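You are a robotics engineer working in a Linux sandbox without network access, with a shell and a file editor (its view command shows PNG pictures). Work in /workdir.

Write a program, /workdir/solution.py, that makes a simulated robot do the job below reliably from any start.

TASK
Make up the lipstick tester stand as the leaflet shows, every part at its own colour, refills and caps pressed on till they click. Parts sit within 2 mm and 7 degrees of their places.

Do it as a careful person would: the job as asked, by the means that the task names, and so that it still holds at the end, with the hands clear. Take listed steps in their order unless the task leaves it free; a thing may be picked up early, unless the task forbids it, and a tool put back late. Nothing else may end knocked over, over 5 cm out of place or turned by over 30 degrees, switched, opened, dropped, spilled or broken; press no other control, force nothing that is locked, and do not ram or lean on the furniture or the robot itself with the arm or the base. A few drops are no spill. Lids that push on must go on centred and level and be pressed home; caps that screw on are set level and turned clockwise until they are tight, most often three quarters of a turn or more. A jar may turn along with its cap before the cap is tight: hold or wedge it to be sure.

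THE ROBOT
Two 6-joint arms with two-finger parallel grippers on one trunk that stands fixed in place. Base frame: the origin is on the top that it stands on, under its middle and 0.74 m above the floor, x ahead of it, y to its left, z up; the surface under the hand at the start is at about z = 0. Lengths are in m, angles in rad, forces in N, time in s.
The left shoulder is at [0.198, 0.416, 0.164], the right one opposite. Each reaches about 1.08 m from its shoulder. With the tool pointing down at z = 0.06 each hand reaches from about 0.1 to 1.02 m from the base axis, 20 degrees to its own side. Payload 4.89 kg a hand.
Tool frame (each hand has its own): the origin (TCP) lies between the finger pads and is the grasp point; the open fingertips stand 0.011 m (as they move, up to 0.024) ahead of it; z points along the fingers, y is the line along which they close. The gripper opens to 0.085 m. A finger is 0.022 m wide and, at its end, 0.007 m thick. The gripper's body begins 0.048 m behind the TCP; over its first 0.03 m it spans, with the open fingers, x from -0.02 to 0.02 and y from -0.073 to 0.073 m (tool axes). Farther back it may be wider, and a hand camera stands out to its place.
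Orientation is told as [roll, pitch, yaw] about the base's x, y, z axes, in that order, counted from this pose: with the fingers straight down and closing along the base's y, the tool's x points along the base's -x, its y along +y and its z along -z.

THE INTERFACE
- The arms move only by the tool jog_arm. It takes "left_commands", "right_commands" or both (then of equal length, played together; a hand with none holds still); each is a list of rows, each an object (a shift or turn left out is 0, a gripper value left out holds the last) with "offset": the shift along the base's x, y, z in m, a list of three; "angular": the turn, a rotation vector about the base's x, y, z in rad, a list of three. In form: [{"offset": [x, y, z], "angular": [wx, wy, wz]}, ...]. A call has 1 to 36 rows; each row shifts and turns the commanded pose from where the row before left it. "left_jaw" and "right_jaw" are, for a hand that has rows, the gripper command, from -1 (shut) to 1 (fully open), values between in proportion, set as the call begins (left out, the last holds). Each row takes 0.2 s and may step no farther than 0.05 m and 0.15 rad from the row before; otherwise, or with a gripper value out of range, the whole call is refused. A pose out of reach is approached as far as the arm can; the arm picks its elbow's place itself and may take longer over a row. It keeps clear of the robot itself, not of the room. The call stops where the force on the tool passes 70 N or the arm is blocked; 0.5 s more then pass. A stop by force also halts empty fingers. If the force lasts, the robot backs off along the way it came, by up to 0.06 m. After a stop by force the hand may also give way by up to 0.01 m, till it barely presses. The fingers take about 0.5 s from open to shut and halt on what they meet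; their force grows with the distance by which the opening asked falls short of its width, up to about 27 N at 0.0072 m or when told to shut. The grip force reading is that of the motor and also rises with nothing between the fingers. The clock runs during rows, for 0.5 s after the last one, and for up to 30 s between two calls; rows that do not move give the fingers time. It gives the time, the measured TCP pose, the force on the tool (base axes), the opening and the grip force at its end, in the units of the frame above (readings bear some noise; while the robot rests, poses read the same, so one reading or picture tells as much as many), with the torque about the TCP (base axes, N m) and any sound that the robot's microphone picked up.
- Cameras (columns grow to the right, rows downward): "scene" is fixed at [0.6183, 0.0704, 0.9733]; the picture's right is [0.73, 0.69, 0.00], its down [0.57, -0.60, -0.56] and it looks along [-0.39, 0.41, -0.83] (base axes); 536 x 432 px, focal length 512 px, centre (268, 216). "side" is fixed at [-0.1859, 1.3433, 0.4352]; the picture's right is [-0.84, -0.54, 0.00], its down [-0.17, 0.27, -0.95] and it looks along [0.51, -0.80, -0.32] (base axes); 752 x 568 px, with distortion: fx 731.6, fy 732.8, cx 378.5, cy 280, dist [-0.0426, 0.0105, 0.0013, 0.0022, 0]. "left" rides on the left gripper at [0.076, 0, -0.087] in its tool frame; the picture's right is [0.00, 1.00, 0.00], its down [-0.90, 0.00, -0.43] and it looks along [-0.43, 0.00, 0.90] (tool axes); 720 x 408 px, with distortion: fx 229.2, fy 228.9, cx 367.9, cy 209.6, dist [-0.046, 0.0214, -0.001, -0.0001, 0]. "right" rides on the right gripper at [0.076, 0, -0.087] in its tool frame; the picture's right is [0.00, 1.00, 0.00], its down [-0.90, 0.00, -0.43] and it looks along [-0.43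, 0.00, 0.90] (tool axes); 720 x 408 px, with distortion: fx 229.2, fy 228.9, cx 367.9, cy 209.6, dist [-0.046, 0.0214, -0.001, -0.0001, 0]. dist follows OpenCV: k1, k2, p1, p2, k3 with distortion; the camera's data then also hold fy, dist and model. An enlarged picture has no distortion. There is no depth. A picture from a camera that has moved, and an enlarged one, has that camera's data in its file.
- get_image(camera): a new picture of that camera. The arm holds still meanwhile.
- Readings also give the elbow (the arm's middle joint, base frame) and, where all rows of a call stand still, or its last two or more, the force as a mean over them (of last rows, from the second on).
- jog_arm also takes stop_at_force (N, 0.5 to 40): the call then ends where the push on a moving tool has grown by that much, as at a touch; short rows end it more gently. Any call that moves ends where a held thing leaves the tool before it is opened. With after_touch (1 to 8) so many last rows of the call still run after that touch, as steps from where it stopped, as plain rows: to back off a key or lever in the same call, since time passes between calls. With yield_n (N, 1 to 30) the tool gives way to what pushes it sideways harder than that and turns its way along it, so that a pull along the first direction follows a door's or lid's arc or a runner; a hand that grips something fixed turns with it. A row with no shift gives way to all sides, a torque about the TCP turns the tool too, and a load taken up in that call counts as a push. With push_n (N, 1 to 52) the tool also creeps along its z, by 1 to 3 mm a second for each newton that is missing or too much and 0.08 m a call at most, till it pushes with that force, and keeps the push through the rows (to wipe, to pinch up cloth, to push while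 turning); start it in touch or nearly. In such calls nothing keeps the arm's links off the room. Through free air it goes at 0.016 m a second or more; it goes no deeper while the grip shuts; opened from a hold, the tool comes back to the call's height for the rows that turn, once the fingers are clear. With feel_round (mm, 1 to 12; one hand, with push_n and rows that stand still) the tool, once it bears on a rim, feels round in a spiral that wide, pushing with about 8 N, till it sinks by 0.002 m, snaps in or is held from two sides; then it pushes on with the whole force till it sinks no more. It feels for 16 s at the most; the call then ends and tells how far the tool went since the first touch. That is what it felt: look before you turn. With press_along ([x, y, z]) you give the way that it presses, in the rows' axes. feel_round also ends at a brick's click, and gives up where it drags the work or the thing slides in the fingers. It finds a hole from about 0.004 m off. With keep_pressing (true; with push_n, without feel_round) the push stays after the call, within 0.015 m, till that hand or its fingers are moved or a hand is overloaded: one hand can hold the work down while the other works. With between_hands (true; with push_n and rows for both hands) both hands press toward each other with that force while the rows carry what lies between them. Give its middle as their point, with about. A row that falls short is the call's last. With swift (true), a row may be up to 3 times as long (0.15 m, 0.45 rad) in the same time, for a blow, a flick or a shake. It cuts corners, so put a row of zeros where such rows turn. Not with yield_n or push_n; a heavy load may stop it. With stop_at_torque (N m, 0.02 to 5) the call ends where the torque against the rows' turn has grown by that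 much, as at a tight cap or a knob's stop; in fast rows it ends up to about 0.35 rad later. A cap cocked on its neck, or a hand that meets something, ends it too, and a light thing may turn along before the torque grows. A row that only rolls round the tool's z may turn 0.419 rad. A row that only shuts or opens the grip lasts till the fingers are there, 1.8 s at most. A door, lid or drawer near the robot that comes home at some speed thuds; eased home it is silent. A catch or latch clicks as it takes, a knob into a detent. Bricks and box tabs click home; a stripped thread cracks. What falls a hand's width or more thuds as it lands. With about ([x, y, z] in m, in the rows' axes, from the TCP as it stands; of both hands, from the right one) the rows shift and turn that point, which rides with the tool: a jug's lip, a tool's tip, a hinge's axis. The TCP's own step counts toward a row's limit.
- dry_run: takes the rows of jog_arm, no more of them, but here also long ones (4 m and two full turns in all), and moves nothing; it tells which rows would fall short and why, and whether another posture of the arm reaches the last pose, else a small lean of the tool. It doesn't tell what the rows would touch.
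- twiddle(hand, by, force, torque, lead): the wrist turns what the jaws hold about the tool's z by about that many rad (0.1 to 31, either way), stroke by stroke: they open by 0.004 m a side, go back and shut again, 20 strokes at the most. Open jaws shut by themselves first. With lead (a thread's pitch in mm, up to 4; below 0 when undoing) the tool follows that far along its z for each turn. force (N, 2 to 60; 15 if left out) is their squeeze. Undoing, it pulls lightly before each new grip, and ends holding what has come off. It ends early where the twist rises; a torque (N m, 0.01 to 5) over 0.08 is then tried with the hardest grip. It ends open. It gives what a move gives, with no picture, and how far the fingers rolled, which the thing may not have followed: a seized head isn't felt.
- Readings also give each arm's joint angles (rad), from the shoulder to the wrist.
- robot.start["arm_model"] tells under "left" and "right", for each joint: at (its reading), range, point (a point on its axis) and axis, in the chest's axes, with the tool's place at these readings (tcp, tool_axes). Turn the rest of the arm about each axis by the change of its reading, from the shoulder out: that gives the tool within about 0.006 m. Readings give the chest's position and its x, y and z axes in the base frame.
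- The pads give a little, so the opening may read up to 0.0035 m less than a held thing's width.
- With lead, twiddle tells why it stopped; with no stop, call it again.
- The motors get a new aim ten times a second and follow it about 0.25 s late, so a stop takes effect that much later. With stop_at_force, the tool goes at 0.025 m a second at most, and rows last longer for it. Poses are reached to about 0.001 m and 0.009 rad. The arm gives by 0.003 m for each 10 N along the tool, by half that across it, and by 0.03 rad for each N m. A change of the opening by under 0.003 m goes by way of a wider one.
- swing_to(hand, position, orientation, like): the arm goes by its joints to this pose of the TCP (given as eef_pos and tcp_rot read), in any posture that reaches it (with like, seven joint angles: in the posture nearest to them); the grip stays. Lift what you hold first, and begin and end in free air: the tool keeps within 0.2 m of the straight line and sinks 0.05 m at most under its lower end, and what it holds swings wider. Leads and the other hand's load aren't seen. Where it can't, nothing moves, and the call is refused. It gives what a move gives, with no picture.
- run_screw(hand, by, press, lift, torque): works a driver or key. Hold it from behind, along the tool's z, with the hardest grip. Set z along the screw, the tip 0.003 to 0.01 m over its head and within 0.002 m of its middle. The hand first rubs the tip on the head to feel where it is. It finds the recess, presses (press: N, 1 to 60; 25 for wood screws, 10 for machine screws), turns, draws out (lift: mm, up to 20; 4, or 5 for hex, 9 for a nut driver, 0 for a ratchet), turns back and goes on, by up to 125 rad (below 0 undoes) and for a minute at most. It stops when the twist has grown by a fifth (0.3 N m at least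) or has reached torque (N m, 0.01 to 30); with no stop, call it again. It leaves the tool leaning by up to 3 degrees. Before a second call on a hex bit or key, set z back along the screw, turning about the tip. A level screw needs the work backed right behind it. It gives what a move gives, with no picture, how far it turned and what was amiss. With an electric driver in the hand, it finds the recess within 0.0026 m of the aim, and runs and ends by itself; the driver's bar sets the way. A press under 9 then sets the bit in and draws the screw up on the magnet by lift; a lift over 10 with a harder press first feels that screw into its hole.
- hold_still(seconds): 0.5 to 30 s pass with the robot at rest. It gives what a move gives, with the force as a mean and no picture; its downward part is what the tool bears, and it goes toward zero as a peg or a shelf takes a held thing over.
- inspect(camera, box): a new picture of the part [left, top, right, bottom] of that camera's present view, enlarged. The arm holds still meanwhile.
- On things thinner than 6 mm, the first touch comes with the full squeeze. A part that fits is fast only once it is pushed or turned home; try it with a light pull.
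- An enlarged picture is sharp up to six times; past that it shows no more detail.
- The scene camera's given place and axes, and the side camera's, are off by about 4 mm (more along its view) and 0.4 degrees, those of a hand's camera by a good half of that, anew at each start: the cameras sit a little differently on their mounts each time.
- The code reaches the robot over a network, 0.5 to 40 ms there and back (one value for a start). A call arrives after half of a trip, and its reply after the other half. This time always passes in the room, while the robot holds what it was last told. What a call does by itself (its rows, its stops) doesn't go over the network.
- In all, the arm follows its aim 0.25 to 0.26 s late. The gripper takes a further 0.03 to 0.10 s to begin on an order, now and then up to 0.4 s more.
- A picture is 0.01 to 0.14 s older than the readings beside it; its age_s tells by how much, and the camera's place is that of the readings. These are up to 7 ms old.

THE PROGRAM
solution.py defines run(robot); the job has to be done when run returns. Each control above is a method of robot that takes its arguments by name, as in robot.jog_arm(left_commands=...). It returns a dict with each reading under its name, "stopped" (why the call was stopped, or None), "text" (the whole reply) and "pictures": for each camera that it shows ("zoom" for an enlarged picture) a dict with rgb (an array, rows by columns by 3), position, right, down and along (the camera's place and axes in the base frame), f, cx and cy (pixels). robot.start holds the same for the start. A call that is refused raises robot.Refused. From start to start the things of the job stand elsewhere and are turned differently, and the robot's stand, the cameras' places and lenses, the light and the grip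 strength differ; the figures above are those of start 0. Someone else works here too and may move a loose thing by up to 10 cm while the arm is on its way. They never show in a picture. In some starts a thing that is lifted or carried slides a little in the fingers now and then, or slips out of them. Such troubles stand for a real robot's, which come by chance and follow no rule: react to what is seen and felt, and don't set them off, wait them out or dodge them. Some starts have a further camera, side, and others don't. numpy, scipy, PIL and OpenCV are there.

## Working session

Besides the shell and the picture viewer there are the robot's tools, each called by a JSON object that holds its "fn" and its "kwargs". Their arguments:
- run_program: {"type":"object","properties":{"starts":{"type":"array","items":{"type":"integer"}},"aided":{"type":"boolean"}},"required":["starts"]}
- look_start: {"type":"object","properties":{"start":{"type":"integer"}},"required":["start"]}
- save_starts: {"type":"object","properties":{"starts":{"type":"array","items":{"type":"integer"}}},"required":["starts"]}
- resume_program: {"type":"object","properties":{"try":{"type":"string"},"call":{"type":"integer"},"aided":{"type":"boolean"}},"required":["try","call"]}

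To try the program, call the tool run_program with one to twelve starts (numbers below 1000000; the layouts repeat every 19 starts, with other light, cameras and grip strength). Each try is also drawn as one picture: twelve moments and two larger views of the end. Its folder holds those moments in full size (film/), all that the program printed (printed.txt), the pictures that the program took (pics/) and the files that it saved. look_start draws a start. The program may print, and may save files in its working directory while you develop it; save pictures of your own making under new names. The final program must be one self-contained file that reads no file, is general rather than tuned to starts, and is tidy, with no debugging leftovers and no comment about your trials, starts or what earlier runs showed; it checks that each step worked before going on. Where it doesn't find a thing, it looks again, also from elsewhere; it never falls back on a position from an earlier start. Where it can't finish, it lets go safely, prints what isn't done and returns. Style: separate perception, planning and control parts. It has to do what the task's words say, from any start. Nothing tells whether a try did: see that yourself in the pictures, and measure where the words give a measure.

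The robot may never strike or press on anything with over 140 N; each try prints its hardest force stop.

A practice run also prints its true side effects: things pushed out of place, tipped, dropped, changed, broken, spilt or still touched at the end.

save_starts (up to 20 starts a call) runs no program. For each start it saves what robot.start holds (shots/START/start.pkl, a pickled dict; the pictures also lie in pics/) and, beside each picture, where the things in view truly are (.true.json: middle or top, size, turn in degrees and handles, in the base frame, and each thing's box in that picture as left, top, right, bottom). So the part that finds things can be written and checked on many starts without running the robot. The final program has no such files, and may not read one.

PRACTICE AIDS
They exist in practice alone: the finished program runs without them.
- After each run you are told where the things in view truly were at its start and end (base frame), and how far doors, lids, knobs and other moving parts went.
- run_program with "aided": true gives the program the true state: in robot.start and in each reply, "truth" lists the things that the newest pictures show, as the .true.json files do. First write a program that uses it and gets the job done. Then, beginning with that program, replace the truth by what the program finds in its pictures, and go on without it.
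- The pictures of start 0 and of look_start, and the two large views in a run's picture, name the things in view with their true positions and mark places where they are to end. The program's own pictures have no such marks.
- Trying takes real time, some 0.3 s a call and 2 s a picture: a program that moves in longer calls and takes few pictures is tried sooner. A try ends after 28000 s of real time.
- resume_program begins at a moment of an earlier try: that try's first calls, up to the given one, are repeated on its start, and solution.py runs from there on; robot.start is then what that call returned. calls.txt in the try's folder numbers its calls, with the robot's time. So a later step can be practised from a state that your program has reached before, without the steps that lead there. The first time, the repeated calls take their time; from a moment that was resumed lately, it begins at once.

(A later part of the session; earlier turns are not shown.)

```bash
cd /workdir; cat src/a_base* src/b_things*
```

```text
"""Makes up the lipstick tester stand: four cases, four refills, four caps and the header sign.

The file has four parts: the model of the robot and the job, perception, planning and control.
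"""
import contextlib
import copy
import functools
import itertools
from collections import Counter
from dataclasses import dataclass, field, replace

import cv2
import numpy as np
from scipy import ndimage
from scipy.optimize import linear_sum_assignment
from scipy.spatial.transform import Rotation

# ======================================================================================
# Model: geometry, the robot and the things of the job
# ======================================================================================

X, Y, Z = np.eye(3)
DOWN = np.diag([-1.0, 1.0, -1.0])


def turn(vector):
    """Rotation matrix of a rotation vector."""
    return Rotation.from_rotvec(vector).as_matrix()


def rotvec(matrix):
    return Rotation.from_matrix(matrix).as_rotvec()


def norm(v):
    return np.linalg.norm(v, axis=-1)


def unit(v):
    return v / np.maximum(norm(v), 1e-12)[..., None]


def dot(a, b):
    return (a * b).sum(-1)


def wrap(angle, period=2 * np.pi):
    return (angle + period / 2) % period - period / 2


def heading(angle):
    """Level unit vector that points at this angle."""
    return np.stack([np.cos(angle), np.sin(angle), np.zeros_like(angle)], -1)


def bearing(v):
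    return np.arctan2(v[..., 1], v[..., 0])


def frame(position=(0, 0, 0), rotation=np.eye(3)):
    """Poses are 4 x 4 matrices; most functions also take stacks of them."""
    position, rotation = np.asarray(position, float), np.asarray(rotation, float)
    pose = np.zeros(np.broadcast_shapes(position.shape[:-1], rotation.shape[:-2]) + (4, 4))
    pose[..., :3, :3], pose[..., :3, 3], pose[..., 3, 3] = rotation, position, 1
    return pose


def origin(pose):
    return pose[..., :3, 3]


def axes(pose):
    return pose[..., :3, :3]


def shifted(pose, offset):
    return frame(origin(pose) + offset, axes(pose))


def carry(pose, points):
    """Points (n x 3) given in the frame of a pose, in the base frame."""
    return points @ np.swapaxes(axes(pose), -1, -2) + origin(pose)[..., None, :]


def between(a, b, count):
    """Poses on the straight way from a (left out) to b."""
    steps = np.arange(1, count + 1)[:, None] / count
    return frame(origin(a) + steps * (origin(b) - origin(a)), turn(steps * rotvec(axes(b) @ axes(a).T)) @ axes(a))


def segment_distance(points, a, b):
    along = np.clip(dot(points - a, b - a) / dot(b - a, b - a), 0, 1)
    return norm(points - a - along[..., None] * (b - a))


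def pointing_down(position, yaw):
    """Tool pose with the fingers straight down and the camera looking toward this heading."""
    return frame(position, turn(np.multiply.outer(yaw, Z)) @ DOWN)


def square(half_x, half_y, x=0.0, y=0.0):
    return np.array([(x + a * half_x, y + b * half_y, 0) for a, b in ((1, 1), (-1, 1), (-1, -1), (1, -1))])


def circle(radius, corners=32):
    return radius * heading(np.arange(corners) * 2 * np.pi / corners)


class Prism:
    """A convex ring drawn up along z, with the paint of its side and of its ends."""

    def __init__(self, ring, low, high, side=None, ends=None):
        self.ring, self.low, self.high, self.side, self.ends = ring, low, high, side, ends
        self.points = np.concatenate([ring + low * Z, ring + high * Z])
        self.outward = unit(np.cross(np.roll(ring, -1, 0) - ring, Z))
        self.normals, self.bounds = np.r_[self.outward, [-Z, Z]], np.r_[dot(self.outward, ring), -low, high]

    def skin(self, spacing):
        """Points spread over the surface."""
        rim = np.concatenate([np.linspace(a, b, int(norm(b - a) / spacing) + 1, endpoint=False)
                              for a, b in zip(self.ring, np.roll(self.ring, -1, 0))])
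        levels = np.linspace(self.low, self.high, int((self.high - self.low) / spacing) + 2)
        return np.concatenate([rim + z * Z for z in levels] + [(rim[::2] + self.ring.mean(0)) / 2 + self.high * Z])

    def hides(self, eye, points, margin):
        """Whether the solid, grown by a margin, stands between the eye and each point."""
        start, end = self.normals @ eye - self.bounds - margin, points @ self.normals.T - self.bounds - margin
        share = start / np.where(start == end, 1e-12, start - end)
        enter = np.where(start > 0, np.where(end < 0, share, 2), 0).max(1)
        leave = np.where(end > 0, np.where(start < 0, share, -1), 1).min(1)
        return enter < leave

    def edges(self, eye):
        """The edges that face the eye: start, end, a direction into the painted face (or 0) and its paint."""
        ring, ahead = self.ring, np.roll(self.ring, -1, 0)
        facing = (dot(eye - ring, self.outward) > 0) & bool(self.side)
        found = []
        for level, up in ((self.high, 1), (self.low, -1)):
            end_seen = bool(self.ends) and up * (eye[2] - level) > 0
            for k in np.flatnonzero(facing | end_seen):
                inward = 0 * Z if facing[k] and end_seen else -up * Z if facing[k] else -self.outward[k]
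                found.append((ring[k] + level * Z, ahead[k] + level * Z, inward))
        for k in np.flatnonzero(facing != np.roll(facing, 1)):
            found.append((ring[k] + self.low * Z, ring[k] + self.high * Z, unit(ring.mean(0) - ring[k])))
        return np.array(found).reshape(-1, 3, 3)


class Plate(Prism):
    """A ring in x and z drawn out along y; it only serves to give edges."""

    def edges(self, eye):
        return super().edges(eye[[0, 2, 1]])[..., [0, 2, 1]]


FULL_OPENING = 0.085
PAD_HALF_WIDTH = 0.011
CAMERA_EYE = np.array([0.076, 0, -0.087])


def tip_reach(opening):
    """How far the fingertips stand ahead of the TCP."""
    return np.sqrt(0.0571 ** 2 - (opening / 2 - 0.0049) ** 2) - 0.0329 + 0.0094 * opening


def hand_solids(opening):
    """The camera, the gripper's body and its fingers in the tool frame."""
    tip, half = tip_reach(opening), opening / 2
    solids = [Prism(square(0.016, 0.014, 0.082), -0.118, -0.083), Prism(circle(0.040, 12), -0.16, -0.078),
              Prism(square(0.015, 0.069), -0.092, -0.078), Prism(square(0.0105, 0.02, -0.0455), -0.12, -0.085),
              Prism(square(0.02, 0.02), -0.078, -0.06)]
    for side in (-1, 1):
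        for width, inner, outer, back, front in ((0.011, half, half + 0.008, tip - 0.010, tip),
                                                 (0.011, half, half + 0.015, tip - 0.036, tip - 0.010),
                                                 (0.018, half + 0.004, half + 0.030, tip - 0.052, tip - 0.036),
                                                 (0.020, 0.004, min(0.073, half + 0.05), -0.078, tip - 0.060)):
            solids.append(Prism(square(width, (outer - inner) / 2, 0, side * (outer + inner) / 2), back, front))
    return solids


class Arm:
    """Kinematics of one arm, and how far its hand keeps from the robot's own body."""

    JOINTS = [0, 1, 3, 4, 5, 6]

    def __init__(self, name, start):
        model, chest = start["arm_model"][name], np.array(start["chest position"])
        points = np.array(model["point"])[self.JOINTS] + chest
        spins = np.array(model["axis"])[self.JOINTS]
        self.limits = np.array(model["range"])[self.JOINTS]
        self.sense, self.base = np.sign(spins[0, 2]), points[0]
        side = self.sense * spins[1]
        self.shoulder_out, self.elbow_out, self.wrist_out = (points[[1, 2, 4]] - points[0]) @ side
        self.upper, self.fore = (norm(v - (v @ side) * side) for v in np.diff(points[1:4], axis=0))
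        to_tool = np.array(model["tcp"]) + chest - points[4]
        self.wrist, self.tool = abs(to_tool @ spins[4]), to_tool @ np.array(model["tool_axes"])[2]

    def joints(self, pose):
        """Inverse kinematics with the elbow up; NaN where the pose is out of reach."""
        ahead = pose[..., :3, 2]
        flange = origin(pose) - self.tool * ahead - self.base
        with np.errstate(invalid="ignore"):
            swing = bearing(flange) - self.sense * np.arcsin(self.wrist_out / norm(flange[..., :2]))
            out, across = heading(swing), heading(swing + np.pi / 2)
            link = unit(np.cross(ahead, across))
            wrist = flange - self.wrist * link
            far, high = dot(wrist, out), wrist[..., 2]
            elbow = np.arccos((far ** 2 + high ** 2 - self.upper ** 2 - self.fore ** 2) / (2 * self.upper * self.fore))
        lift = np.arctan2(far, high) - np.arctan2(self.fore * np.sin(elbow), self.upper + self.fore * np.cos(elbow))
        pitch = wrap(lift + elbow - np.arctan2(-link[..., 2], dot(link, out)) - 1.8) + 1.8
        lean = wrap(np.pi / 2 - np.arctan2(self.sense * dot(ahead, across), dot(ahead, np.cross(across, link))))
        back = -pose[..., :3, 0]
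        roll = -self.sense * np.arctan2(dot(back, np.cross(link, ahead)), dot(back, link))
        return np.stack([self.sense * wrap(swing), lift, elbow, pitch, lean, roll], -1)

    def links(self, q):
        """Forward kinematics: the tool's pose and the corner points of the arm."""
        swing = self.sense * q[..., 0]
        out, across = heading(swing), heading(swing + np.pi / 2)
        side = self.sense * across
        lift, bend, pitch, lean, roll = (a[..., None] for a in (
            q[..., 1], q[..., 1] + q[..., 2], q[..., 1] + q[..., 2] - q[..., 3], q[..., 4] - np.pi / 2, -self.sense * q[..., 5]))
        upper = self.upper * (np.cos(lift) * Z + np.sin(lift) * out)
        elbow = self.base + self.elbow_out * side + upper
        wrist1 = elbow + self.fore * (np.cos(bend) * Z + np.sin(bend) * out)
        wrist2 = wrist1 + (self.wrist_out - self.elbow_out) * side
        link = np.cos(pitch) * out - np.sin(pitch) * Z
        ahead = np.cos(lean) * np.cross(across, link) - np.sin(lean) * side
        first = -np.cos(roll) * link - np.sin(roll) * np.cross(link, ahead)
        flange = wrist2 + self.wrist * link
        pose = frame(flange + self.tool * ahead, np.stack([first, np.cross(ahead, first), ahead], -1))
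        return dict(pose=pose, side=side, shoulder=self.base + self.shoulder_out * side, upper=upper,
                    elbow=elbow, wrist1=wrist1, wrist2=wrist2, flange=flange)

    def capsules(self, q):
        """The arm as capsules (end, end, radius), from its foot to the hand's body."""
        k = self.links(q)
        base, shoulder, side = self.base + 0 * k["side"], k["shoulder"], k["side"]
        foot = base * (1, 1, 0)
        return [(foot - 0.01 * Z, foot + 0.044 * Z, 0.092),
                (foot + 0.063 * Z, base + 0.02 * Z, 0.0863),
                (shoulder - 0.1 * side, shoulder + 0.02 * side, 0.0687),
                (shoulder, shoulder + 0.4 * k["upper"], 0.089),
                (shoulder, shoulder + k["upper"], 0.07),
                (shoulder + k["upper"], k["elbow"], 0.07),
                (k["elbow"], k["wrist1"], 0.055),
                (k["wrist1"] - 0.02 * side, k["wrist2"], 0.055),
                (k["wrist2"], k["flange"], 0.055),
                (k["flange"], origin(k["pose"]) - 0.03 * k["pose"][..., :3, 2], 0.08)]

    def shoulder_gap(self, q, points):
        """Least gap from the shoulder and the upper arm to some points."""
        capsules = self.capsules(q)
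        return np.min([segment_distance(points, a[..., None, :], b[..., None, :]).min(-1, initial=1) - r
                       for a, b, r in (capsules[2], capsules[4])], 0)

    def clearance(self, q, opening, others=()):
        """Least gap from the hand and wrist to the arm's root and to other capsules; -1 beyond the joints' range."""
        k = self.links(q)
        tip, half = tip_reach(opening), opening / 2
        balls = [(0.0788, 0, -0.1052, 0.0201)] + [(0, 0, z, 0.0551) for z in (-0.1, -0.14, -0.18, -0.22)]
        for s in (-1, 1):
            balls += [(0, s * (half - 0.0028), tip + 0.0035, 0.0024), (0, s * (half + 0.0024), tip - 0.0161, 0.0135),
                      (0, s * (half + 0.0134), tip - 0.0579, 0.0221), (0, s * 0.0398, -0.0797, 0.0289)]
        balls = np.array(balls)
        link = unit(k["flange"] - k["wrist2"])
        wrist = [k["wrist2"] + d * link for d in (-0.02, 0.02, 0.06, 0.1)] + [k["wrist1"] + d * k["side"] for d in (-0.02, 0.03, 0.08)]
        centres = np.concatenate([carry(k["pose"], balls[:, :3]), np.stack(wrist, -2)], -2)
        radii = np.r_[balls[:, 3], [0.0337] * 4, [0.0527] * 3]
        gaps = [(segment_distance(centres, a[..., None, :], b[..., None, :]) - radii).min(-1) - r
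                for a, b, r in self.capsules(q)[:4] + list(others)]
        forearm = np.stack([k["elbow"] + d * (k["wrist1"] - k["elbow"]) for d in np.linspace(0, 1, 7)], -2)
        gaps += [segment_distance(forearm, a, b).min(-1) - r - 0.05 for a, b, r in others]
        within = ((q > self.limits[:, 0] + 0.04) & (q < self.limits[:, 1] - 0.04)).all(-1) & (q[..., 2] > 0.3)
        return np.where(within, np.min(gaps, 0), -1.0)


TRUNK = [(0.0 * Z, 0.2 * Z - 0.03 * X, 0.07), (0.2 * Z - 0.045 * X, 0.8 * Z - 0.225 * X, 0.055)]


COLOURS = ("red", "orange", "pink", "purple")
SIGN = ("sign", "")
STEPS = [[(kind, colour) for colour in COLOURS] for kind in ("case", "refill", "cap")] + [[SIGN]]
PITCH, SWATCH_Y, WELL_Y, SLOT_Y = 0.046, -0.038, -0.012, 0.036
STAND_TOP, WELL_FLOOR = 0.026, 0.012
HEIGHT = {"stand": STAND_TOP, "case": 0.036, "refill": 0.063, "cap": 0.048, "sign": 0.100, "holder": 0.018, "rack": 0.028,
          "display": 0.1, "spot": 0.04}
SEAT = {"case": WELL_FLOOR, "refill": 0.028, "cap": 0.050, "sign": WELL_FLOOR}
MOUTH = {"case": STAND_TOP, "refill": 0.048, "cap": 0.092, "sign": STAND_TOP}
WIDTH = {"case": 0.022, "refill": 0.016, "cap": 0.021, "sign": 0.004}
SIGN_FOOT, RACK_FLOOR = 0.005, 0.008
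FLAT_REFILL = np.radians(97)


def slot_x(index):
    return (index - 1.5) * PITCH


# The things as convex solids, from the foot up. A thing's frame lies in the middle of its foot.
SHAPES = {
    "case": [Prism(square(0.011, 0.011), 0, 0.036, "colour", "colour")],
    "refill": [Prism(circle(0.0075), 0, 0.020, "gold", "gold"), Prism(circle(0.0105), 0.020, 0.022, "gold", "gold"),
               Prism(circle(0.008), 0.022, 0.041, "gold", "gold"), Prism(circle(0.0061), 0.041, 0.059, "colour")],
    "cap": [Prism(circle(0.0105), 0, 0.044, "clear"), Prism(circle(0.0097), 0.044, 0.048, "colour")],
    "sign": [Prism(square(0.070, 0.002), 0, 0.100, "pale", "pale")],
    "holder": [Prism(square(0.078, 0.022), 0, 0.018, "brown", "brown")],
    "rack": [Prism(square(0.048, 0.048), 0, 0.028, "pale", "pale")],
    "stand": [Prism(square(0.100, 0.050), 0, STAND_TOP, "clear", "clear")],
    "display": [Prism(square(0.100, 0.050), 0, 0.1)],
    "spot": [Prism(circle(0.06, 8), 0, 0.04)],
}

SIGN_RING = np.concatenate([[(-0.07, 0, 0), (0.07, 0, 0)], circle(0.01, 24)[:7] + (0.06, 0.09, 0), circle(0.01, 24)[6:13] + (-0.06, 0.09, 0)])

# The solids and painted faces whose edges show sharply in a close picture.
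OUTLINES = {
    "case": [Prism(square(0.011, 0.011), 0.0004, 0.0348, "colour", "colour")],
    "refill": [Prism(circle(0.0076), 0.0015, 0.020, "gold", "gold"), *SHAPES["refill"][1:3], Prism(circle(0.0061), 0.0425, 0.059, "colour")],
    "cap": [Prism(circle(0.0106), -0.0003, 0.0406, "clear"), Prism(circle(0.0107), 0.0406, 0.0455, "colour"),
            Prism(circle(0.0091), 0.048, 0.048, None, "colour")],
    "sign": [Plate(SIGN_RING, -0.002, 0.002, "plain", "plain")],
    "rack": SHAPES["rack"],
    "stand": [Prism(square(0.012, 0.007, slot_x(k), SWATCH_Y), STAND_TOP, STAND_TOP, None, "any") for k in range(4)]
             + [Prism(square(0.100, 0.050), STAND_TOP, STAND_TOP, None, "clear")],
}


@dataclass(eq=False)
class Thing:
    kind: str
    colour: str
    pose: np.ndarray
    score: float = 0.0

    @property
    def name(self):
        return f"{self.colour} {self.kind}".strip()

    @property
    def key(self):
        return self.kind, self.colour

    @property
    def middle(self):
        return origin(self.pose) + self.pose[:3, 2] * HEIGHT[self.kind] / 2

    @property
    def tilt(self):
        return np.arccos(np.clip(self.pose[2, 2], -1, 1))

    @property
    def corners(self):
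        return carry(self.pose, np.concatenate([solid.points for solid in SHAPES[self.kind]]))

    @property
    def ends(self):
        return origin(self.pose), 2 * self.middle - origin(self.pose)

    def skin(self, spacing):
        return carry(self.pose, np.concatenate([solid.skin(spacing) for solid in SHAPES[self.kind]]))

    def contains(self, point, margin):
        inside = carry(np.linalg.inv(self.pose), point[None])[0]
        return any((solid.normals @ inside - solid.bounds).max() < margin for solid in SHAPES[self.kind])

    def hides(self, eye, points, margin):
        inside = carry(np.linalg.inv(self.pose), np.r_[eye[None], points])
        return np.any([solid.hides(inside[0], inside[1:], margin) for solid in SHAPES[self.kind]], 0)


def standing(position, yaw=0.0):
    return frame(position, turn(np.multiply.outer(yaw, Z)))


def flat_sign(middle, yaw):
    """Pose of the sign as it lies on the table with its top toward this heading."""
    return standing(middle * (1, 1, 0), yaw) @ frame((-HEIGHT["sign"] / 2, 0, WIDTH["sign"] / 2), np.array([Y, Z, X]).T)


def along(foot, axis):
    """Pose of a thing with its axis this way and its y level."""
    across = unit(np.cross(Z, axis)) if abs(axis[2]) < 0.9999 else Y
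    return frame(foot, np.stack([np.cross(across, axis), across, axis], -1))
```

```bash
cd /workdir; cat src/c_see*
```

```text
# ======================================================================================
# Perception
# ======================================================================================

WOOD = np.exp([0.17, 0.0, -0.29])


def ramp(x, start, end):
    return np.clip((x - start) / (end - start), 0, 1)


def band(x, low, high, soft):
    return ramp(x, low - soft, low + soft) * ramp(x, high + soft, high - soft)


class Camera:
    """The hand camera: its seat on the tool and its colour balance, both learnt from its pictures."""

    def __init__(self, picture, tool):
        self.told = self.offset = given_axes(picture).T @ (picture["position"] - origin(tool))
        self.mount, self.twist = axes(tool).T @ given_axes(picture), np.zeros(3)
        self.gain = np.ones(3, np.float32) / 120

    def balance(self, views):
        """Scales the channels so that the wooden table gets one fixed colour."""
        pixels = np.concatenate([v.rgb[:v.rgb.shape[0] // 2:3, ::3].reshape(-1, 3) for v in views]) + 1.0
        warmth = np.log(pixels[:, 0] / pixels[:, 2])
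        wood = (warmth > 0.2) & (pixels.sum(1) > 150)
        for _ in range(3):
            wood = (abs(warmth - np.median(warmth[wood])) < 0.12) & (pixels.sum(1) > 150)
        self.gain = np.float32(WOOD / np.median(pixels[wood] / pixels[wood, 1:2], 0) / np.median(pixels[wood, 1]))


def given_axes(picture):
    u, _, v = np.linalg.svd(np.array([picture["right"], picture["down"], picture["along"]]).T)
    return u @ v


class View:
    """A picture of the hand camera, free of distortion, with soft maps of what each pixel shows."""

    def __init__(self, picture, tool, opening, camera, arm=()):
        self.tool, self.opening, self.camera, self.arm, self.given = tool, opening, camera, arm, given_axes(picture)
        self.lens = np.array([[picture["f"], 0, picture["cx"]], [0, picture.get("fy", picture["f"]), picture["cy"]], [0, 0, 1]])
        self.rgb, self.maps, self.found = np.ascontiguousarray(picture["rgb"]), {}, {}
        if "dist" in picture:
            self.rgb = cv2.undistort(self.rgb, self.lens, np.array(picture["dist"], float))
        self.size = np.array(self.rgb.shape[1::-1])

    @property
    def eye(self):
        return origin(self.tool) + self.given @ self.camera.offset

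    @property
    def matrix(self):
        """Takes a point, counted from the eye, to homogeneous pixels."""
        return self.lens @ (self.given @ cv2.Rodrigues(self.camera.twist)[0]).T

    def project(self, points):
        p = (points - self.eye) @ self.matrix.T
        return p[..., :2] / np.maximum(p[..., 2:], 1e-3)

    def scale(self, point):
        """Pixels per metre at a point."""
        return self.lens[0, 0] / max((point - self.eye) @ self.matrix[2], 1e-3)

    def faces(self, points):
        return ((points - self.eye) @ self.matrix[2]).min() > 0.01

    def rays(self, pixels):
        return unit(np.c_[pixels, np.ones(len(pixels))] @ np.linalg.inv(self.matrix).T)

    def on_level(self, pixels, height):
        rays = self.rays(pixels)
        return self.eye + rays * ((height - self.eye[2]) / np.minimum(rays[:, 2], -1e-3))[:, None]

    def sample(self, name, points):
        """A map's values at points of the room; 0 outside the picture."""
        pixels = self.project(points)
        return ndimage.map_coordinates(self.bytes(name), [pixels[..., 1], pixels[..., 0]], np.float32, order=1) / 255

    def behind_hand(self, points):
        to_tool = np.linalg.inv(self.tool)
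        eye, points = carry(to_tool, self.eye[None])[0], carry(to_tool, points)
        return np.any([solid.hides(eye, points, 0.001) for solid in hand_solids(self.opening)[1:]], 0)

    def unhidden(self, points, others, margin):
        """Which points are in the picture, with neither the hand nor one of some things before them."""
        hidden = np.any([self.behind_hand(points)] + [other.hides(self.eye, points, margin) for other in others], 0)
        return ~hidden & (abs(self.project(points) - self.size / 2) < self.size / 2 - 4).all(1)

    def shows(self, point):
        """Whether a point is in the picture, with neither the hand nor the arm before it."""
        sight = np.linspace(self.eye, point, 20)
        return ((point - self.eye) @ self.matrix[2] > 0.05 and self.sample("open", point[None])[0] > 0.5
                and all(segment_distance(sight, a, b).min() > 0.75 * radius for a, b, radius in self.arm))

    def balanced(self):
        return cv2.GaussianBlur(np.float32(self.rgb), (0, 0), 0.6) * self.camera.gain

    def bytes(self, name):
        if not self.maps:
            self.maps = {name: np.uint8(255 * np.clip(values, 0, 1) + 0.5) for name, values in self.make_maps()}
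        return self.maps[name]

    def __getitem__(self, name):
        return self.bytes(name) * np.float32(1 / 255)

    def make_maps(self):
        """For each pixel: how clear of the hand it is, how light, and how like each paint."""
        mask = np.ones(self.rgb.shape[:2], np.float32)
        for solid in hand_solids(self.opening):
            corners = carry(self.tool, solid.points)
            if self.faces(corners):
                cv2.fillConvexPoly(mask, cv2.convexHull(np.int32(self.project(corners))), 0)
        r, g, b = cv2.split(self.balanced())
        total = r + g + b + 0.1
        hue, strength, light = np.degrees(np.arctan2(b - g, r - g)), np.hypot(b - g, r - g) / total, total / 3
        colours = {
            "red": band(hue, -14, 7, 2) * ramp(strength, 0.17, 0.26),
            "orange": band(hue, -38, -15, 2) * ramp(strength, 0.16, 0.22),
            "pink": band(hue, -2, 26, 3) * band(strength - 0.1 * ramp(hue, 6, 10) * ramp(strength, 0.2, 0.3), 0.09, 0.27, 0.025),
            "purple": band(hue, 27, 80, 3) * ramp(strength, 0.06, 0.11)}
        yield from colours.items()
        yield "any", np.max(list(colours.values()), 0)
        yield "open", mask
        yield "light", light / 2
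        yield "gold", band(hue, -75, -40, 2) * ramp(strength, 0.15, 0.19)
        yield "table", band(hue, -68, -42, 3) * band(strength, 0.075, 0.15, 0.012) * ramp(light, 0.25, 0.35)
        yield "grey", ramp(strength, 0.085, 0.06)
        yield "pale", ramp(strength, 0.08, 0.06) * ramp(light, 0.5, 0.7)
        yield "brown", band(hue, -44, -12, 3) * band(strength, 0.055, 0.18, 0.015) * ramp(light, 0.75, 0.6)

    def without(self, outlines):
        """A copy in which the pixels within some outlines in the room tell nothing."""
        view, mask = copy.copy(self), np.ones_like(self.bytes("open"))
        for points in filter(self.faces, outlines):
            cv2.fillConvexPoly(mask, cv2.convexHull(np.int32(self.project(points))), 0)
        view.maps = {name: values if name == "light" else values * mask for name, values in self.maps.items()}
        return view

    def patches(self, colour):
        """The middle pixels of the patches of one colour."""
        if colour not in self.found:
            mask = cv2.morphologyEx(np.uint8(self[colour] > 0.5), cv2.MORPH_OPEN, np.ones((3, 3), np.uint8))
            _, _, stats, middles = cv2.connectedComponentsWithStats(mask)
            self.found[colour] = middles[1:][stats[1:, 4] >= 12]
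        return self.found[colour]


class Window:
    """The part of a view round one thing, in which its shape is drawn and held against the picture."""

    def __init__(self, view, thing, margin=0.008):
        self.view, self.scale = view, view.scale(thing.middle)
        pixels = view.project(thing.corners)
        low = np.clip(pixels.min(0) - margin * self.scale, 0, view.size - 2).astype(int)
        high = np.clip(pixels.max(0) + margin * self.scale, low + 2, view.size).astype(int)
        self.step = max(1.0, np.sqrt(np.prod(high - low)) / 45)
        count = np.maximum((high - low) / self.step, 1).astype(int)
        xs, ys = (a + (np.arange(n) + 0.5) * (b - a) / n - 0.5 for a, b, n in zip(low, high, count))
        self.pixels = np.stack(np.meshgrid(xs, ys), -1).reshape(-1, 2)

        def cut(name):
            part = np.float32(view.bytes(name)[low[1]:high[1], low[0]:high[0]]) / 255
            return cv2.resize(part, count.tolist(), interpolation=cv2.INTER_AREA).ravel()
        self.table, self.open = cut("table"), cut("open")
        self.seen = {s.side: cut(thing.colour if s.side == "colour" else s.side) for s in SHAPES[thing.kind] if s.side != "clear"}
        self.weight = np.sqrt(np.clip(sum(self.seen.values()) + self.table, 0.2 * self.open, 1))

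    def outside(self, points):
        """Signed distance of each pixel from the outline of a convex solid, in pixels."""
        hull = cv2.convexHull(np.float32(self.view.project(points)))[:, 0]
        sides = np.roll(hull, -1, 0) - hull
        normals = unit(np.stack([sides[:, 1], -sides[:, 0]], -1))
        return (self.pixels @ normals.T - dot(hull, normals)).max(1)

    def draw(self, kind, pose, blur):
        """How much of each pixel each paint covers."""
        solids = [(carry(pose, solid.points), solid.side) for solid in SHAPES[kind]]
        solids.sort(key=lambda solid: -abs((solid[0].mean(0) - self.view.eye) @ pose[:3, 2]))
        cover = {paint: 0.0 for _, paint in solids}
        for points, paint in solids:
            inside = np.clip(0.5 - self.outside(points) / (1.5 * self.step + blur * self.scale), 0, 1)
            cover = {p: c * (1 - inside) + inside * (p == paint) for p, c in cover.items()}
        return cover

    def mismatch(self, kind, pose, blur):
        cover = self.draw(kind, pose, blur)
        terms = [self.weight * (cover[paint] - seen) * (0.6 if paint == "gold" else 1) for paint, seen in self.seen.items()]
        return np.concatenate(terms + [0.4 * self.table * cover.get("clear", 0)])

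    def likeness(self, thing, whole=True):
        """About 1 where the picture shows just this thing (or its painted end) at this pose, 0 or less where it does not."""
        cover = self.draw(thing.kind, thing.pose, 0)
        seen = dict(self.seen, clear=1 - np.maximum(self.table, sum(self.seen.values())))
        end = SHAPES[thing.kind][-1]
        filled = {paint: (c * seen[paint]).sum() / ((c * np.maximum(self.open, seen[paint])).sum() + 3) for paint, c in cover.items()}
        rim = band(self.outside(carry(thing.pose, end.points)) / self.scale, 0.0015, 0.005, 0.0005)
        spill = (rim * seen[end.side]).sum() / (rim.sum() + 3)
        return (0.3 * filled[end.side] + 0.7 * min(filled.values()) if whole else filled[end.side]) - spill

    def table_round(self, thing):
        """The share of bare table in the band round the thing's outline."""
        rim = self.outside(thing.corners) > 0.002 * self.scale
        return (rim * self.table).sum() / (rim.sum() + 3)


def nudged(thing, change):
    """The thing's pose after a shift and a turn about its middle (six numbers)."""
    spin = cv2.Rodrigues(change[3:])[0]
    return frame(thing.middle + change[:3] + spin @ (origin(thing.pose) - thing.middle), spin @ axes(thing.pose))


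def freedoms(thing, names):
    """Unit moves of about a millimetre: along x, y and z, round the upright (w), the thing's two tilts (t) and its spin (s)."""
    arm = 0.07 if thing.kind in ("sign", "stand", "rack") else 0.025
    moves = {"x": [np.r_[X, 0 * X]], "y": [np.r_[Y, 0 * X]], "z": [np.r_[Z, 0 * X]],
             "w": [np.r_[0 * X, Z / arm]], "t": [np.r_[0 * X, thing.pose[:3, k] / arm] for k in (0, 1)],
             "s": [np.r_[0 * X, thing.pose[:3, 2] / (arm / 2)]]}
    return 0.001 * np.array([move for name in names for move in moves[name]])


def fit_shape(thing, views, free, blurs=(0.004, 0.002, 0.001, 0.0, 0.0)):
    """Moves a thing until its drawn shape covers what the views show; also scores the match."""
    windows = [Window(view, thing) for view in views]
    for blur in blurs:
        moves = freedoms(thing, free) if isinstance(free, str) else free
        errors = np.array([np.concatenate([w.mismatch(thing.kind, nudged(thing, move), blur) for w in windows])
                           for move in [0 * moves[0], *(0.3 * moves)]])
        slope = (errors[1:] - errors[0]) / 0.3
        square = slope @ slope.T
        step = -np.linalg.solve(square + (0.01 * np.trace(square) / len(moves) + 1e-6) * np.eye(len(moves)), slope @ errors[0])
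        thing = replace(thing, pose=nudged(thing, np.clip(1.3 * step, -4, 4) @ moves))
    scores = sorted((w.likeness(thing) for w in windows), reverse=True)
    return replace(thing, score=float(np.mean(scores[:max(2, len(scores) - 2)])))


def colour_spots(views, colour):
    """Points in the room at which patches of one colour from several views meet, each with those views."""
    owner = np.concatenate([np.full(len(v.patches(colour)), k) for k, v in enumerate(views)])
    rays = np.concatenate([v.rays(v.patches(colour)) for v in views])
    eyes = np.array([v.eye for v in views])[owner]
    a, b = np.triu_indices(len(rays), 1)
    cross = np.cross(rays[a], rays[b])
    reach = dot(np.cross(eyes[b] - eyes[a], rays[b]), cross) / np.maximum(dot(cross, cross), 1e-9)
    points = eyes[a] + reach[:, None] * rays[a]
    good = (norm(cross) > 0.2) & (abs(dot(eyes[b] - eyes[a], unit(cross))) < 0.007) & (reach > 0.08) & (abs(points[:, 2] - 0.05) < 0.055)
    points, pairs = points[good], np.c_[a, b][good]
    votes = np.clip(1.5 - norm(np.cross(points[:, None] - eyes, rays)) / 0.007, 0, 1)
    unused, spots = np.ones(len(rays), bool), []
    while unused[pairs].all(1).any():
        best = np.argmax((votes @ unused) * unused[pairs].all(1))
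        used = np.union1d(np.flatnonzero((votes[best] > 0.3) & unused), pairs[best])
        across = np.eye(3) - rays[used, :, None] * rays[used, None, :]
        point = np.linalg.solve(across.sum(0), np.einsum("nij,nj->i", across, eyes[used]))
        spots.append((point, sorted({views[k] for k in owner[used]}, key=lambda v: norm(v.eye - point))))
        unused[used] = False
    return spots


def best_views(views, point, count=5):
    """The nearest views that have a free sight of a point."""
    return sorted((v for v in views if v.shows(point)), key=lambda v: -v.scale(point))[:count]


def swatch_middles(pose):
    return carry(pose, np.array([(slot_x(k), SWATCH_Y, STAND_TOP) for k in range(4)]))


def stand_likeness(poses, views, colours=None):
    """How well the views show the stand, with its row of swatches on a dark top, at each of these poses."""
    inner = np.array([square(0.008, 0.004, slot_x(k), SWATCH_Y) + STAND_TOP * Z for k in range(4)])
    gaps = np.array([(slot_x(k - 0.5), SWATCH_Y, STAND_TOP) for k in range(5)])
    top = np.array([(x, y, STAND_TOP) for x in np.linspace(-0.09, 0.09, 5) for y in (-0.01, 0.015, 0.044)])
    scores = []
    for view in views:
        swatches = np.mean([view.sample(colours[k] if colours else "any", carry(poses, inner[k])).mean(-1) for k in range(4)], 0)
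        wrong = view.sample("any", carry(poses, gaps)).mean(-1) + view.sample("table", carry(poses, top)).mean(-1)
        scores.append(swatches - wrong)
    return np.sort(scores, 0)[-4:].mean(0)


def find_stand(views, colours=None):
    """The stand, and the colours of its swatches from one end to the other."""
    poses = []
    for view in views:
        marks = [(colour, point) for colour in COLOURS for point in view.on_level(view.patches(colour), STAND_TOP)]
        for (colour, a), (other, b) in itertools.permutations(marks, 2):
            steps = int(round(norm(b - a) / PITCH))
            if colour != other and 1 <= steps <= 3 and abs(norm(b - a) - steps * PITCH) < 0.004:
                for first in range(4 - steps):
                    if not colours or (colours[first], colours[first + steps]) == (colour, other):
                        poses.append(standing(a, bearing(b - a)) @ frame((-slot_x(first), -SWATCH_Y, -STAND_TOP)))
    if not poses:
        return None, colours
    scores = stand_likeness(np.array(poses), views, colours)
    stand = Thing("stand", "", poses[scores.argmax()], scores.max())
    shares = np.array([sum(v.sample(colour, swatch_middles(stand.pose)) for v in views) for colour in COLOURS])
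    order = max(itertools.permutations(range(4)), key=lambda p: shares[p, range(4)].sum())
    return (stand if stand.score > 0.35 else None), colours or [COLOURS[k] for k in order]


class Grid:
    """Square cells over a part of the table."""

    def __init__(self, low, high, cell):
        self.low, self.cell = np.array(low[:2], float), cell
        self.shape = tuple(int(n) for n in np.ceil((np.array(high[:2]) - self.low) / cell))[::-1]

    def cells(self, points):
        return (points[..., :2] - self.low) / self.cell

    def point(self, row, column):
        return np.r_[self.low + self.cell * np.array([column, row]), 0]

    def warp(self, view, image, height):
        """A view's map as it lies on the level plane at this height."""
        plane = view.matrix @ np.c_[self.cell * X, self.cell * Y, np.r_[self.low, height] - view.eye]
        warped = cv2.warpPerspective(image, plane, self.shape[::-1], flags=cv2.INTER_LINEAR | cv2.WARP_INVERSE_MAP)
        depth = plane[2, 0] * np.arange(self.shape[1]) + plane[2, 1] * np.arange(self.shape[0])[:, None] + plane[2, 2]
        return warped * (depth > 0.03)


TABLE_GRID = Grid((-0.25, -0.6), (0.85, 1.2), 0.003)


def find_sign(views):
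    """The header sign: a pale upright plate in a brown holder."""
    brown = np.sort([TABLE_GRID.warp(v, v["brown"], 0.012) for v in views], 0)[-3:].mean(0)
    smooth = cv2.GaussianBlur(np.float32(brown), (0, 0), 7)
    peaks = np.argwhere((smooth == ndimage.maximum_filter(smooth, 25)) & (smooth > 0.1))
    plate = np.array([(x, 0, z) for x in np.linspace(-0.064, 0.064, 5) for z in (0.03, 0.06, 0.092)])
    ledge = np.array([(x, y, 0.012) for x in np.linspace(-0.068, 0.068, 5) for y in (-0.012, 0.012)])
    signs = []
    for peak in sorted(peaks, key=lambda p: -smooth[tuple(p)])[:6]:
        centre = TABLE_GRID.point(*peak)
        near = best_views(views, centre + 0.05 * Z, 6)
        if len(near) < 2:
            continue
        yaw, far, aside = (a.ravel() for a in np.meshgrid(np.radians(np.arange(0, 180, 4)), np.linspace(-0.05, 0.05, 11), np.linspace(-0.016, 0.016, 9)))
        poses = standing(centre + SIGN_FOOT * Z + far[:, None] * heading(yaw) + aside[:, None] * heading(yaw + np.pi / 2), yaw)
        pale = np.mean([(v.sample("pale", carry(poses, plate)) - v.sample("table", carry(poses, plate))).mean(1) for v in near], 0)
        held = np.mean([v.sample("brown", carry(poses, ledge)).mean(1) for v in near], 0)
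        best = np.argmax(pale + 2 * held)
        sign = fit_shape(Thing("sign", "", poses[best]), near, "xyw")
        signs.append(replace(sign, score=min(sign.score, 2 * held[best])))
    return max((sign for sign in signs if sign.score > 0.15), key=lambda sign: sign.score, default=None)
```

```bash
cd /workdir; cat src/d_fine*
```

```text
FAINTEST_BORE, CLOSE_SCALE = 0.13, 1500


class Edges:
    """Points on the visible edges of a thing in one view, each with the place where the picture has that edge."""

    def __init__(self, thing, view, reach, others=()):
        self.view = view
        eye = carry(np.linalg.inv(thing.pose), view.eye[None])[0]
        points, ways, inward, paints = [], [], [], []
        for solid in OUTLINES[thing.kind]:
            for start, end, into in solid.edges(eye):
                count = int(np.clip(norm(end - start) / 0.0015, 12 if thing.kind == "sign" and start[1] != end[1] else 1, 24))
                for share in (np.arange(count) + 1) / (count + 1):
                    points.append(start + share * (end - start))
                    ways.append(unit(end - start))
                    inward.append(into)
                    paints.append((solid.side or solid.ends).replace("colour", thing.colour))
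        points, ways, inward, paints = map(np.array, (points, ways, inward, paints))
        places = carry(thing.pose, points)
        pixels = view.project(places)
        keep = view.unhidden(places, others, 0.001) & (places[:, 2] > -0.003)
        for solid in SHAPES[thing.kind] if thing.kind == "refill" else ():
            keep &= ~solid.hides(eye, points, -0.0002)
        if thing.kind == "refill":
            keep &= points[:, 2] < 0.054
        self.points, self.paints, pixels, places = points[keep], paints[keep], pixels[keep], places[keep]
        self.ways = ways[keep]
        way, into = (view.project(places + 1e-4 * v[keep] @ axes(thing.pose).T) - pixels for v in (ways, inward))
        self.normals = unit(way)[:, ::-1] * (1, -1)
        self.normals *= np.where(dot(self.normals, into) > 0, -1, 1)[:, None]
        self.scale = view.scale(thing.middle)
        self.search(pixels, unit(way), norm(into) > 0, max(reach * self.scale, 1.5))

    def search(self, pixels, ways, sided, reach):
        """Looks along each normal for the strongest step that has the right paint on its inner side."""
        steps = np.arange(-np.ceil(reach) - 3, np.ceil(reach) + 3.1, 0.5)
        line = pixels[:, None] + steps[:, None] * self.normals[:, None]

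        def along_normals(image):
            strips = [cv2.remap(image, np.float32(line + side * ways[:, None]), None, cv2.INTER_LINEAR,
                                borderMode=cv2.BORDER_REPLICATE) for side in (-1.5, 0, 1.5)] if len(line) else [line[..., 0]]
            return np.mean(strips, 0)
        slope = ndimage.gaussian_filter1d(np.atleast_3d(along_normals(self.view.balanced())), 1.5, axis=1, order=1)
        strength = 2 * norm(slope)
        liking = np.ones_like(strength)
        for paint in set(self.paints[sided]) & {*COLOURS, "any", "pale"}:
            rows = sided & (self.paints == paint)
            cover = along_normals(self.view[paint])[rows]
            liking[rows, 5:-5] = 0.1 + np.clip(cover[:, :-10] - cover[:, 10:], 0, 1)
        peaks = (strength >= np.roll(strength, 1, 1)) & (strength >= np.roll(strength, -1, 1)) & (abs(steps) <= reach)
        merit = peaks * np.sqrt(strength) * liking * np.exp(-(steps / reach) ** 2)
        rows, best = np.arange(len(pixels)), np.clip(merit.argmax(1), 1, len(steps) - 2)
        before, here, after = (strength[rows, best + k] for k in (-1, 0, 1))
        offsets = steps[best] + 0.25 * np.clip((after - before) / np.maximum(2 * here - before - after, 1e-6), -1, 1)
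        self.targets = pixels + offsets[:, None] * self.normals
        self.trust = np.where(np.isin(self.paints, ("gold", "clear")), 0.4, 1.0)
        self.weights = self.trust * ramp(here, 0.008, 0.03) * np.minimum(liking[rows, best] + 0.1, 1) * (merit[rows, best] > 0)

    def errors(self, pose):
        """Distances from the thing's edges at this pose to those found, in units of their likely error."""
        return dot(self.view.project(carry(pose, self.points)) - self.targets, self.normals) / (0.3 + 0.00012 * self.scale)


def solve(errors, weights, count, priors):
    """Robust least squares for a few unknowns near zero, each held loosely by its prior spread."""
    x = np.zeros(count)
    base = errors(x)
    slope = np.array([errors(0.1 * step) - base for step in np.eye(count)]) / 0.1
    for softness in (6, 4, 2.5, 1.5, 1.5, 1.5):
        w = weights / (1 + ((base + x @ slope) / softness) ** 2)
        x = -np.linalg.solve((slope * w) @ slope.T + np.diag(np.broadcast_to(priors, count) ** -2.0), (slope * w) @ base)
    return x


def fit_edges(thing, views, free, others=(), reaches=(0.002, 0.0012, 0.0007), stiffness=0.0):
    """Moves a thing until its edges lie on those in the views; its score is the share of them that do.

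    A stiffness, one for each freedom, holds it near to where it began.
    """
    moved = 0.0
    for reach in reaches:
        found = [Edges(thing, view, reach, others) for view in views]
        moves = freedoms(thing, free) if isinstance(free, str) else free

        def errors(x):
            return np.concatenate([edges.errors(nudged(thing, x @ moves)) for edges in found] + [0.1 * (moved + x)])
        weights = np.concatenate([edges.weights for edges in found])
        step = solve(errors, np.r_[weights, 100 * np.broadcast_to(stiffness, len(moves))], len(moves), 2.0)
        score = (weights * (abs(errors(step)[:len(weights)]) < 2)).sum() / (sum(edges.trust.sum() for edges in found) + 3)
        thing, moved = replace(thing, pose=nudged(thing, step @ moves), score=float(score)), moved + step
    return thing


def calibrate(camera, stand, views, others=()):
    """Finds the camera's true seat on the hand from views of the stand at rest; gives the stand's pose too."""
    for reach in (0.005, 0.003, 0.002, 0.001, 0.001):
        found = [Edges(stand, view, reach, others) for view in views]
        moves, offset, twist = freedoms(stand, "xyw"), camera.offset, camera.twist

        def errors(x):
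            camera.offset, camera.twist = offset + 0.001 * x[3:6], twist + 0.002 * x[6:]
            pose = nudged(stand, x[:3] @ moves)
            seat = np.r_[(camera.offset - camera.told) / 0.002, camera.twist / 0.004]
            return np.concatenate([edges.errors(pose) for edges in found] + [seat])
        step = solve(errors, np.concatenate([edges.weights for edges in found] + [np.full(6, 8.0)]), 9, 10.0)
        errors(step)
        stand = replace(stand, pose=nudged(stand, step[:3] @ moves))
    return stand


def find_rack(views):
    """The white rack for refills, if there is one."""
    sight = sum(TABLE_GRID.warp(v, v["open"], HEIGHT["rack"]) for v in views)
    white = np.float32(sum(TABLE_GRID.warp(v, v["pale"] * v["open"], HEIGHT["rack"]) for v in views) / np.maximum(sight, 2))
    spot = cv2.blur(white, (25, 25)) - 1.5 * cv2.blur(white, (61, 61))
    peaks = np.argwhere((spot == ndimage.maximum_filter(spot, 31)) & (spot > 0.15))
    racks = []
    for peak in sorted(peaks, key=lambda p: -spot[tuple(p)])[:3]:
        centre = TABLE_GRID.point(*peak)
        near = best_views(views, centre)
        for yaw in np.radians([0, 30, 60]) if near else ():
            rack = fit_shape(Thing("rack", "", standing(centre, yaw)), near, "xyw", (0.008, 0.008, 0.005, 0.004, 0.002, 0.002, 0.0))
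            racks.append(fit_edges(rack, near[:3], "xyw", reaches=(0.005, 0.003, 0.002)))
    return max((rack for rack in racks if rack.score > 0.35), key=lambda rack: rack.score, default=None)


def floors(point, supports):
    """The heights at which a thing may rest at this place."""
    found = [0.0]
    for support in supports:
        inside = carry(np.linalg.inv(support.pose), point[None])[0, :2]
        beyond = (abs(inside) - SHAPES[support.kind][0].ring[0, :2]).max()
        found += [HEIGHT[support.kind]] * int(beyond < 0) + [RACK_FLOOR] * int(support.kind == "rack" and beyond < 0.015)
        found += [WELL_FLOOR] * int(support.kind == "stand" and any(norm(inside - (slot_x(k), WELL_Y)) < 0.012 for k in range(4)))
    return found


def settled(refill, eye, supports):
    """A refill moved along the line of sight until it rests on the nearest surface, flat if it is nearly so."""
    lowest = refill.corners[:, 2].min()
    floor = min(floors(refill.middle, supports), key=lambda floor: abs(floor - lowest))
    if abs(floor - lowest) > 0.008:
        return refill
    if abs(refill.tilt - FLAT_REFILL) < 0.22:
        way = np.sin(FLAT_REFILL) * unit(refill.pose[:3, 2] * (1, 1, 0)) + np.cos(FLAT_REFILL) * Z
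        refill = replace(refill, pose=along(refill.middle - HEIGHT["refill"] / 2 * way, way))
    sight = refill.middle - eye
    return replace(refill, pose=shifted(refill.pose, sight * (floor - refill.corners[:, 2].min()) / sight[2]))


def bore_contrast(case, views, others=()):
    """How much darker the middle of a case's mouth is than its corners, in the views that face it."""
    points = carry(case.pose, np.r_[circle(0.0035, 8), square(0.0088, 0.0088)] + 0.0355 * Z)
    contrasts = []
    for view in views:
        if unit(view.eye - case.middle) @ case.pose[:3, 2] > 0.35 and view.unhidden(points, others, 0.001).all():
            light = view.sample("light", points)
            contrasts.append(1 - np.median(light[:8]) / max(np.median(light[8:]), 0.025))
    return np.mean(contrasts) if contrasts else FAINTEST_BORE


def mouth_found(part, views, others=()):
    """A part as it is; a case turned end for end if the views show that its mouth is at the other end."""
    if part.kind != "case":
        return part
    return max(part, turned_over(part), key=lambda case: bore_contrast(case, views, others))


def body_way(point, views, paint, reach, tilts, floor):
    """The direction from a part's foot to its coloured end, read from the paint of its body, and how sure that is."""
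    tilts, headings = np.meshgrid(np.radians(tilts), np.radians(np.arange(0, 360, 12)))
    ways = (np.sin(tilts)[..., None] * heading(headings) + np.cos(tilts)[..., None] * Z).reshape(-1, 3)
    share = np.mean([v.sample(paint, point - ways[:, None] * np.linspace(0.014, reach, 6)[:, None]).mean(1) for v in views], 0)
    share *= point[2] - reach * ways[:, 2] > floor - 0.003
    return ways[share.argmax()], share.max()


def guesses(colour, point, views, floor):
    """The parts that a spot of colour may belong to."""
    foot, height = point * (1, 1, 0) + floor * Z, point[2] - floor
    found = []
    if 0.008 < height < 0.036:
        found += [Thing("case", colour, standing(foot, yaw)) for yaw in np.radians([0, 30, 60])]
    if 0.003 < height < 0.02:
        found += [Thing("case", colour, along(foot + 0.011 * Z - 0.018 * way, way)) for way in heading(np.radians([0, 45, 90, 135]))]
    if 0.034 < height < 0.06:
        found.append(Thing("cap", colour, standing(foot)))
    if -0.004 < height < 0.022:
        way, share = body_way(point, views, "grey", 0.04, [90], floor)
        found += [Thing("cap", colour, along(foot + 0.0105 * Z - 0.045 * way, way))] * int(share > 0.3)
    if -0.004 < height < 0.012:
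        found.append(turned_over(Thing("cap", colour, standing(foot))))
    way, share = body_way(point, views, "gold", 0.046, [0, 20, 45, 65, 80, 95], floor)
    return found + [Thing("refill", colour, along(point - 0.05 * way, way))] * int(share > 0.25)


def posture(part):
    """The freedoms that a loose part has in the way that it stands, lies or leans."""
    upright, level = abs(part.pose[2, 2]) > 1 - 1e-9, abs(part.pose[2, 2]) < 1e-9
    if part.kind == "refill" and not (upright and origin(part.pose)[2] < 0.004) and abs(part.tilt - FLAT_REFILL) > 1e-6:
        return "xyzt"
    if part.kind == "sign" and not upright:
        return ""
    if part.kind in ("case", "cap") and not upright and not level:
        return "xy"
    return "xy" if part.kind in ("cap", "refill") and upright else "xyw"


def turned_over(part):
    return replace(part, pose=part.pose @ frame(HEIGHT[part.kind] * Z, DOWN))


def colour_share(part, views):
    """How much of the colour that the views show on a part's painted end is its own."""
    end = SHAPES[part.kind][-1].points
    points = carry(part.pose, (end + end.mean(0)) / 2)
    amounts = {colour: sum(v.sample(colour, points).sum() for v in views) for colour in COLOURS}
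    return amounts[part.colour] / (sum(amounts.values()) + 1e-3)


def recognise(guess, views, supports):
    """Fits a guess to the views and scores it by its colours and by its edges.

    From afar, what is not upright or shows no bore may as well be something else, and scores less.
    """
    part = fit_shape(guess, views, "xyzt" if guess.kind == "refill" else posture(guess))
    if part.score < 0.2:
        return part
    shape_score = part.score
    if part.kind == "refill" and part.tilt < 0.35:
        floor = min(floors(part.middle, supports), key=lambda floor: abs(floor - origin(part.pose)[2]))
        part = replace(part, pose=standing(part.middle * (1, 1, 0) + floor * Z))
    part = fit_edges(part, views[:3], posture(part), reaches=(0.003, 0.002))
    part = settled(part, views[0].eye, supports) if part.kind == "refill" else mouth_found(part, views)
    score = (shape_score + part.score) / 2 * ramp(colour_share(part, views), 0.1, 0.6)
    if views[0].scale(part.middle) < CLOSE_SCALE and part.kind != "refill":
        score *= 1 if part.tilt < 0.3 else 0.8
        score *= 0.5 + 0.5 * ramp(bore_contrast(part, views), 0.15, 0.45) if part.kind == "case" else 1
    return replace(part, score=float(score))


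def leaning(kind, colour, point, views):
    """A case or cap that may lean in any way, fitted round a spot of its colour in close views."""
    turns = Rotation.random(250 if kind == "case" else 120, random_state=0).as_matrix()
    reach, free = (HEIGHT[kind] / 2, "xyzts") if kind == "case" else (HEIGHT[kind] - 0.002, "xyzt")
    fits = [Thing(kind, colour, frame(point - reach * way[:, 2], way)) for way in turns]
    fits = [part for part in fits if part.corners[:, 2].min() > -0.008]
    windows = [Window(view, Thing(kind, colour, standing(point - reach * Z)), 0.03) for view in views]
    fits.sort(key=lambda part: sum(norm(window.mismatch(kind, part.pose, 0.002)) ** 2 for window in windows))
    fits = sorted((fit_shape(part, views, free, (0.003, 0.002, 0.001)) for part in fits[:12]), key=lambda part: -part.score)
    for rough in (fit_shape(part, views, free, (0.001, 0.001, 0.0, 0.0)) for part in fits[:3] if part.score > 0.15):
        part = mouth_found(fit_edges(rough, views, free, reaches=(0.003, 0.002, 0.002)), views)
        handicap = 0.035 if kind == "case" and abs(np.sin(2 * part.tilt)) > 0.5 else 0.1
        if part.corners[:, 2].min() > -0.002:
            yield replace(part, score=(rough.score + part.score) / 2 * ramp(colour_share(part, views), 0.1, 0.6) - handicap)


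def spare_spots(views, colour, known):
    """The spots of one colour that belong to none of the known things, each with the nearest views of it."""
    for point, seen_in in colour_spots(views, colour):
        if not any(thing.contains(point, 0.004) for thing in known):
            nearest = best_views(views, point, 4)
            if max(COLOURS, key=lambda name: sum(v.sample(name, point + circle(0.002, 6)).sum() for v in nearest)) == colour:
                yield point, seen_in[:5]


def candidates(views, fixtures, supports):
    """All that may be a loose case, refill or cap in the views."""
    swatches = [carry(fixtures[0].pose, square(0.013, 0.008, slot_x(k), SWATCH_Y) + STAND_TOP * Z) for k in range(4)]
    for colour in COLOURS:
        for point, near in spare_spots(views, colour, fixtures):
            for floor in set(floors(point, supports)) - {RACK_FLOOR}:
                for guess in guesses(colour, point, near, floor):
                    if floor or guess.kind == "refill" or max(Window(v, guess).table_round(guess) for v in near) > 0.3:
                        yield recognise(guess, near, supports)
            if near[0].scale(point) > CLOSE_SCALE:
                yield from leaning("case", colour, point, [view.without(swatches) for view in near])
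                yield from leaning("cap", colour, point, near)


def shown_whole(part, views):
    return sum(view.unhidden(part.corners, (), 0).all() for view in views) > 1


def find_parts(views, scene):
    """The loose cases, refills and caps that the views show: at most one of each sort, and one in each place."""
    def merit(part):
        known = scene.loose.get(part.key)
        expected = bool(known) and norm(known.middle - part.middle) < 0.008
        rejected = sum(other.key == part.key and norm(other.middle - part.middle) < 0.015 for other in scene.rejected)
        return max(part.score - 0.2 + 0.1 * expected - 0.15 * rejected, 0) ** 2

    parts = [part for part in candidates(views, scene.fixtures(), scene.supports()) if part.score > 0.25 and part.key not in scene.seated]
    keys, places, best = sorted({part.key for part in parts}), [], {}
    for part in sorted(parts, key=lambda part: -part.score):
        place = next((k for k, other in enumerate(places) if segment_distance(part.middle, *other.ends) < 0.016), len(places))
        places += [part] * (place == len(places))
        best.setdefault((place, keys.index(part.key)), part)
    merits = np.zeros((len(places), len(keys)))
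    for cell, part in best.items():
        merits[cell] = merit(part)
    return [best[cell] for cell in zip(*linear_sum_assignment(merits, maximize=True)) if merits[cell] > 0]
```

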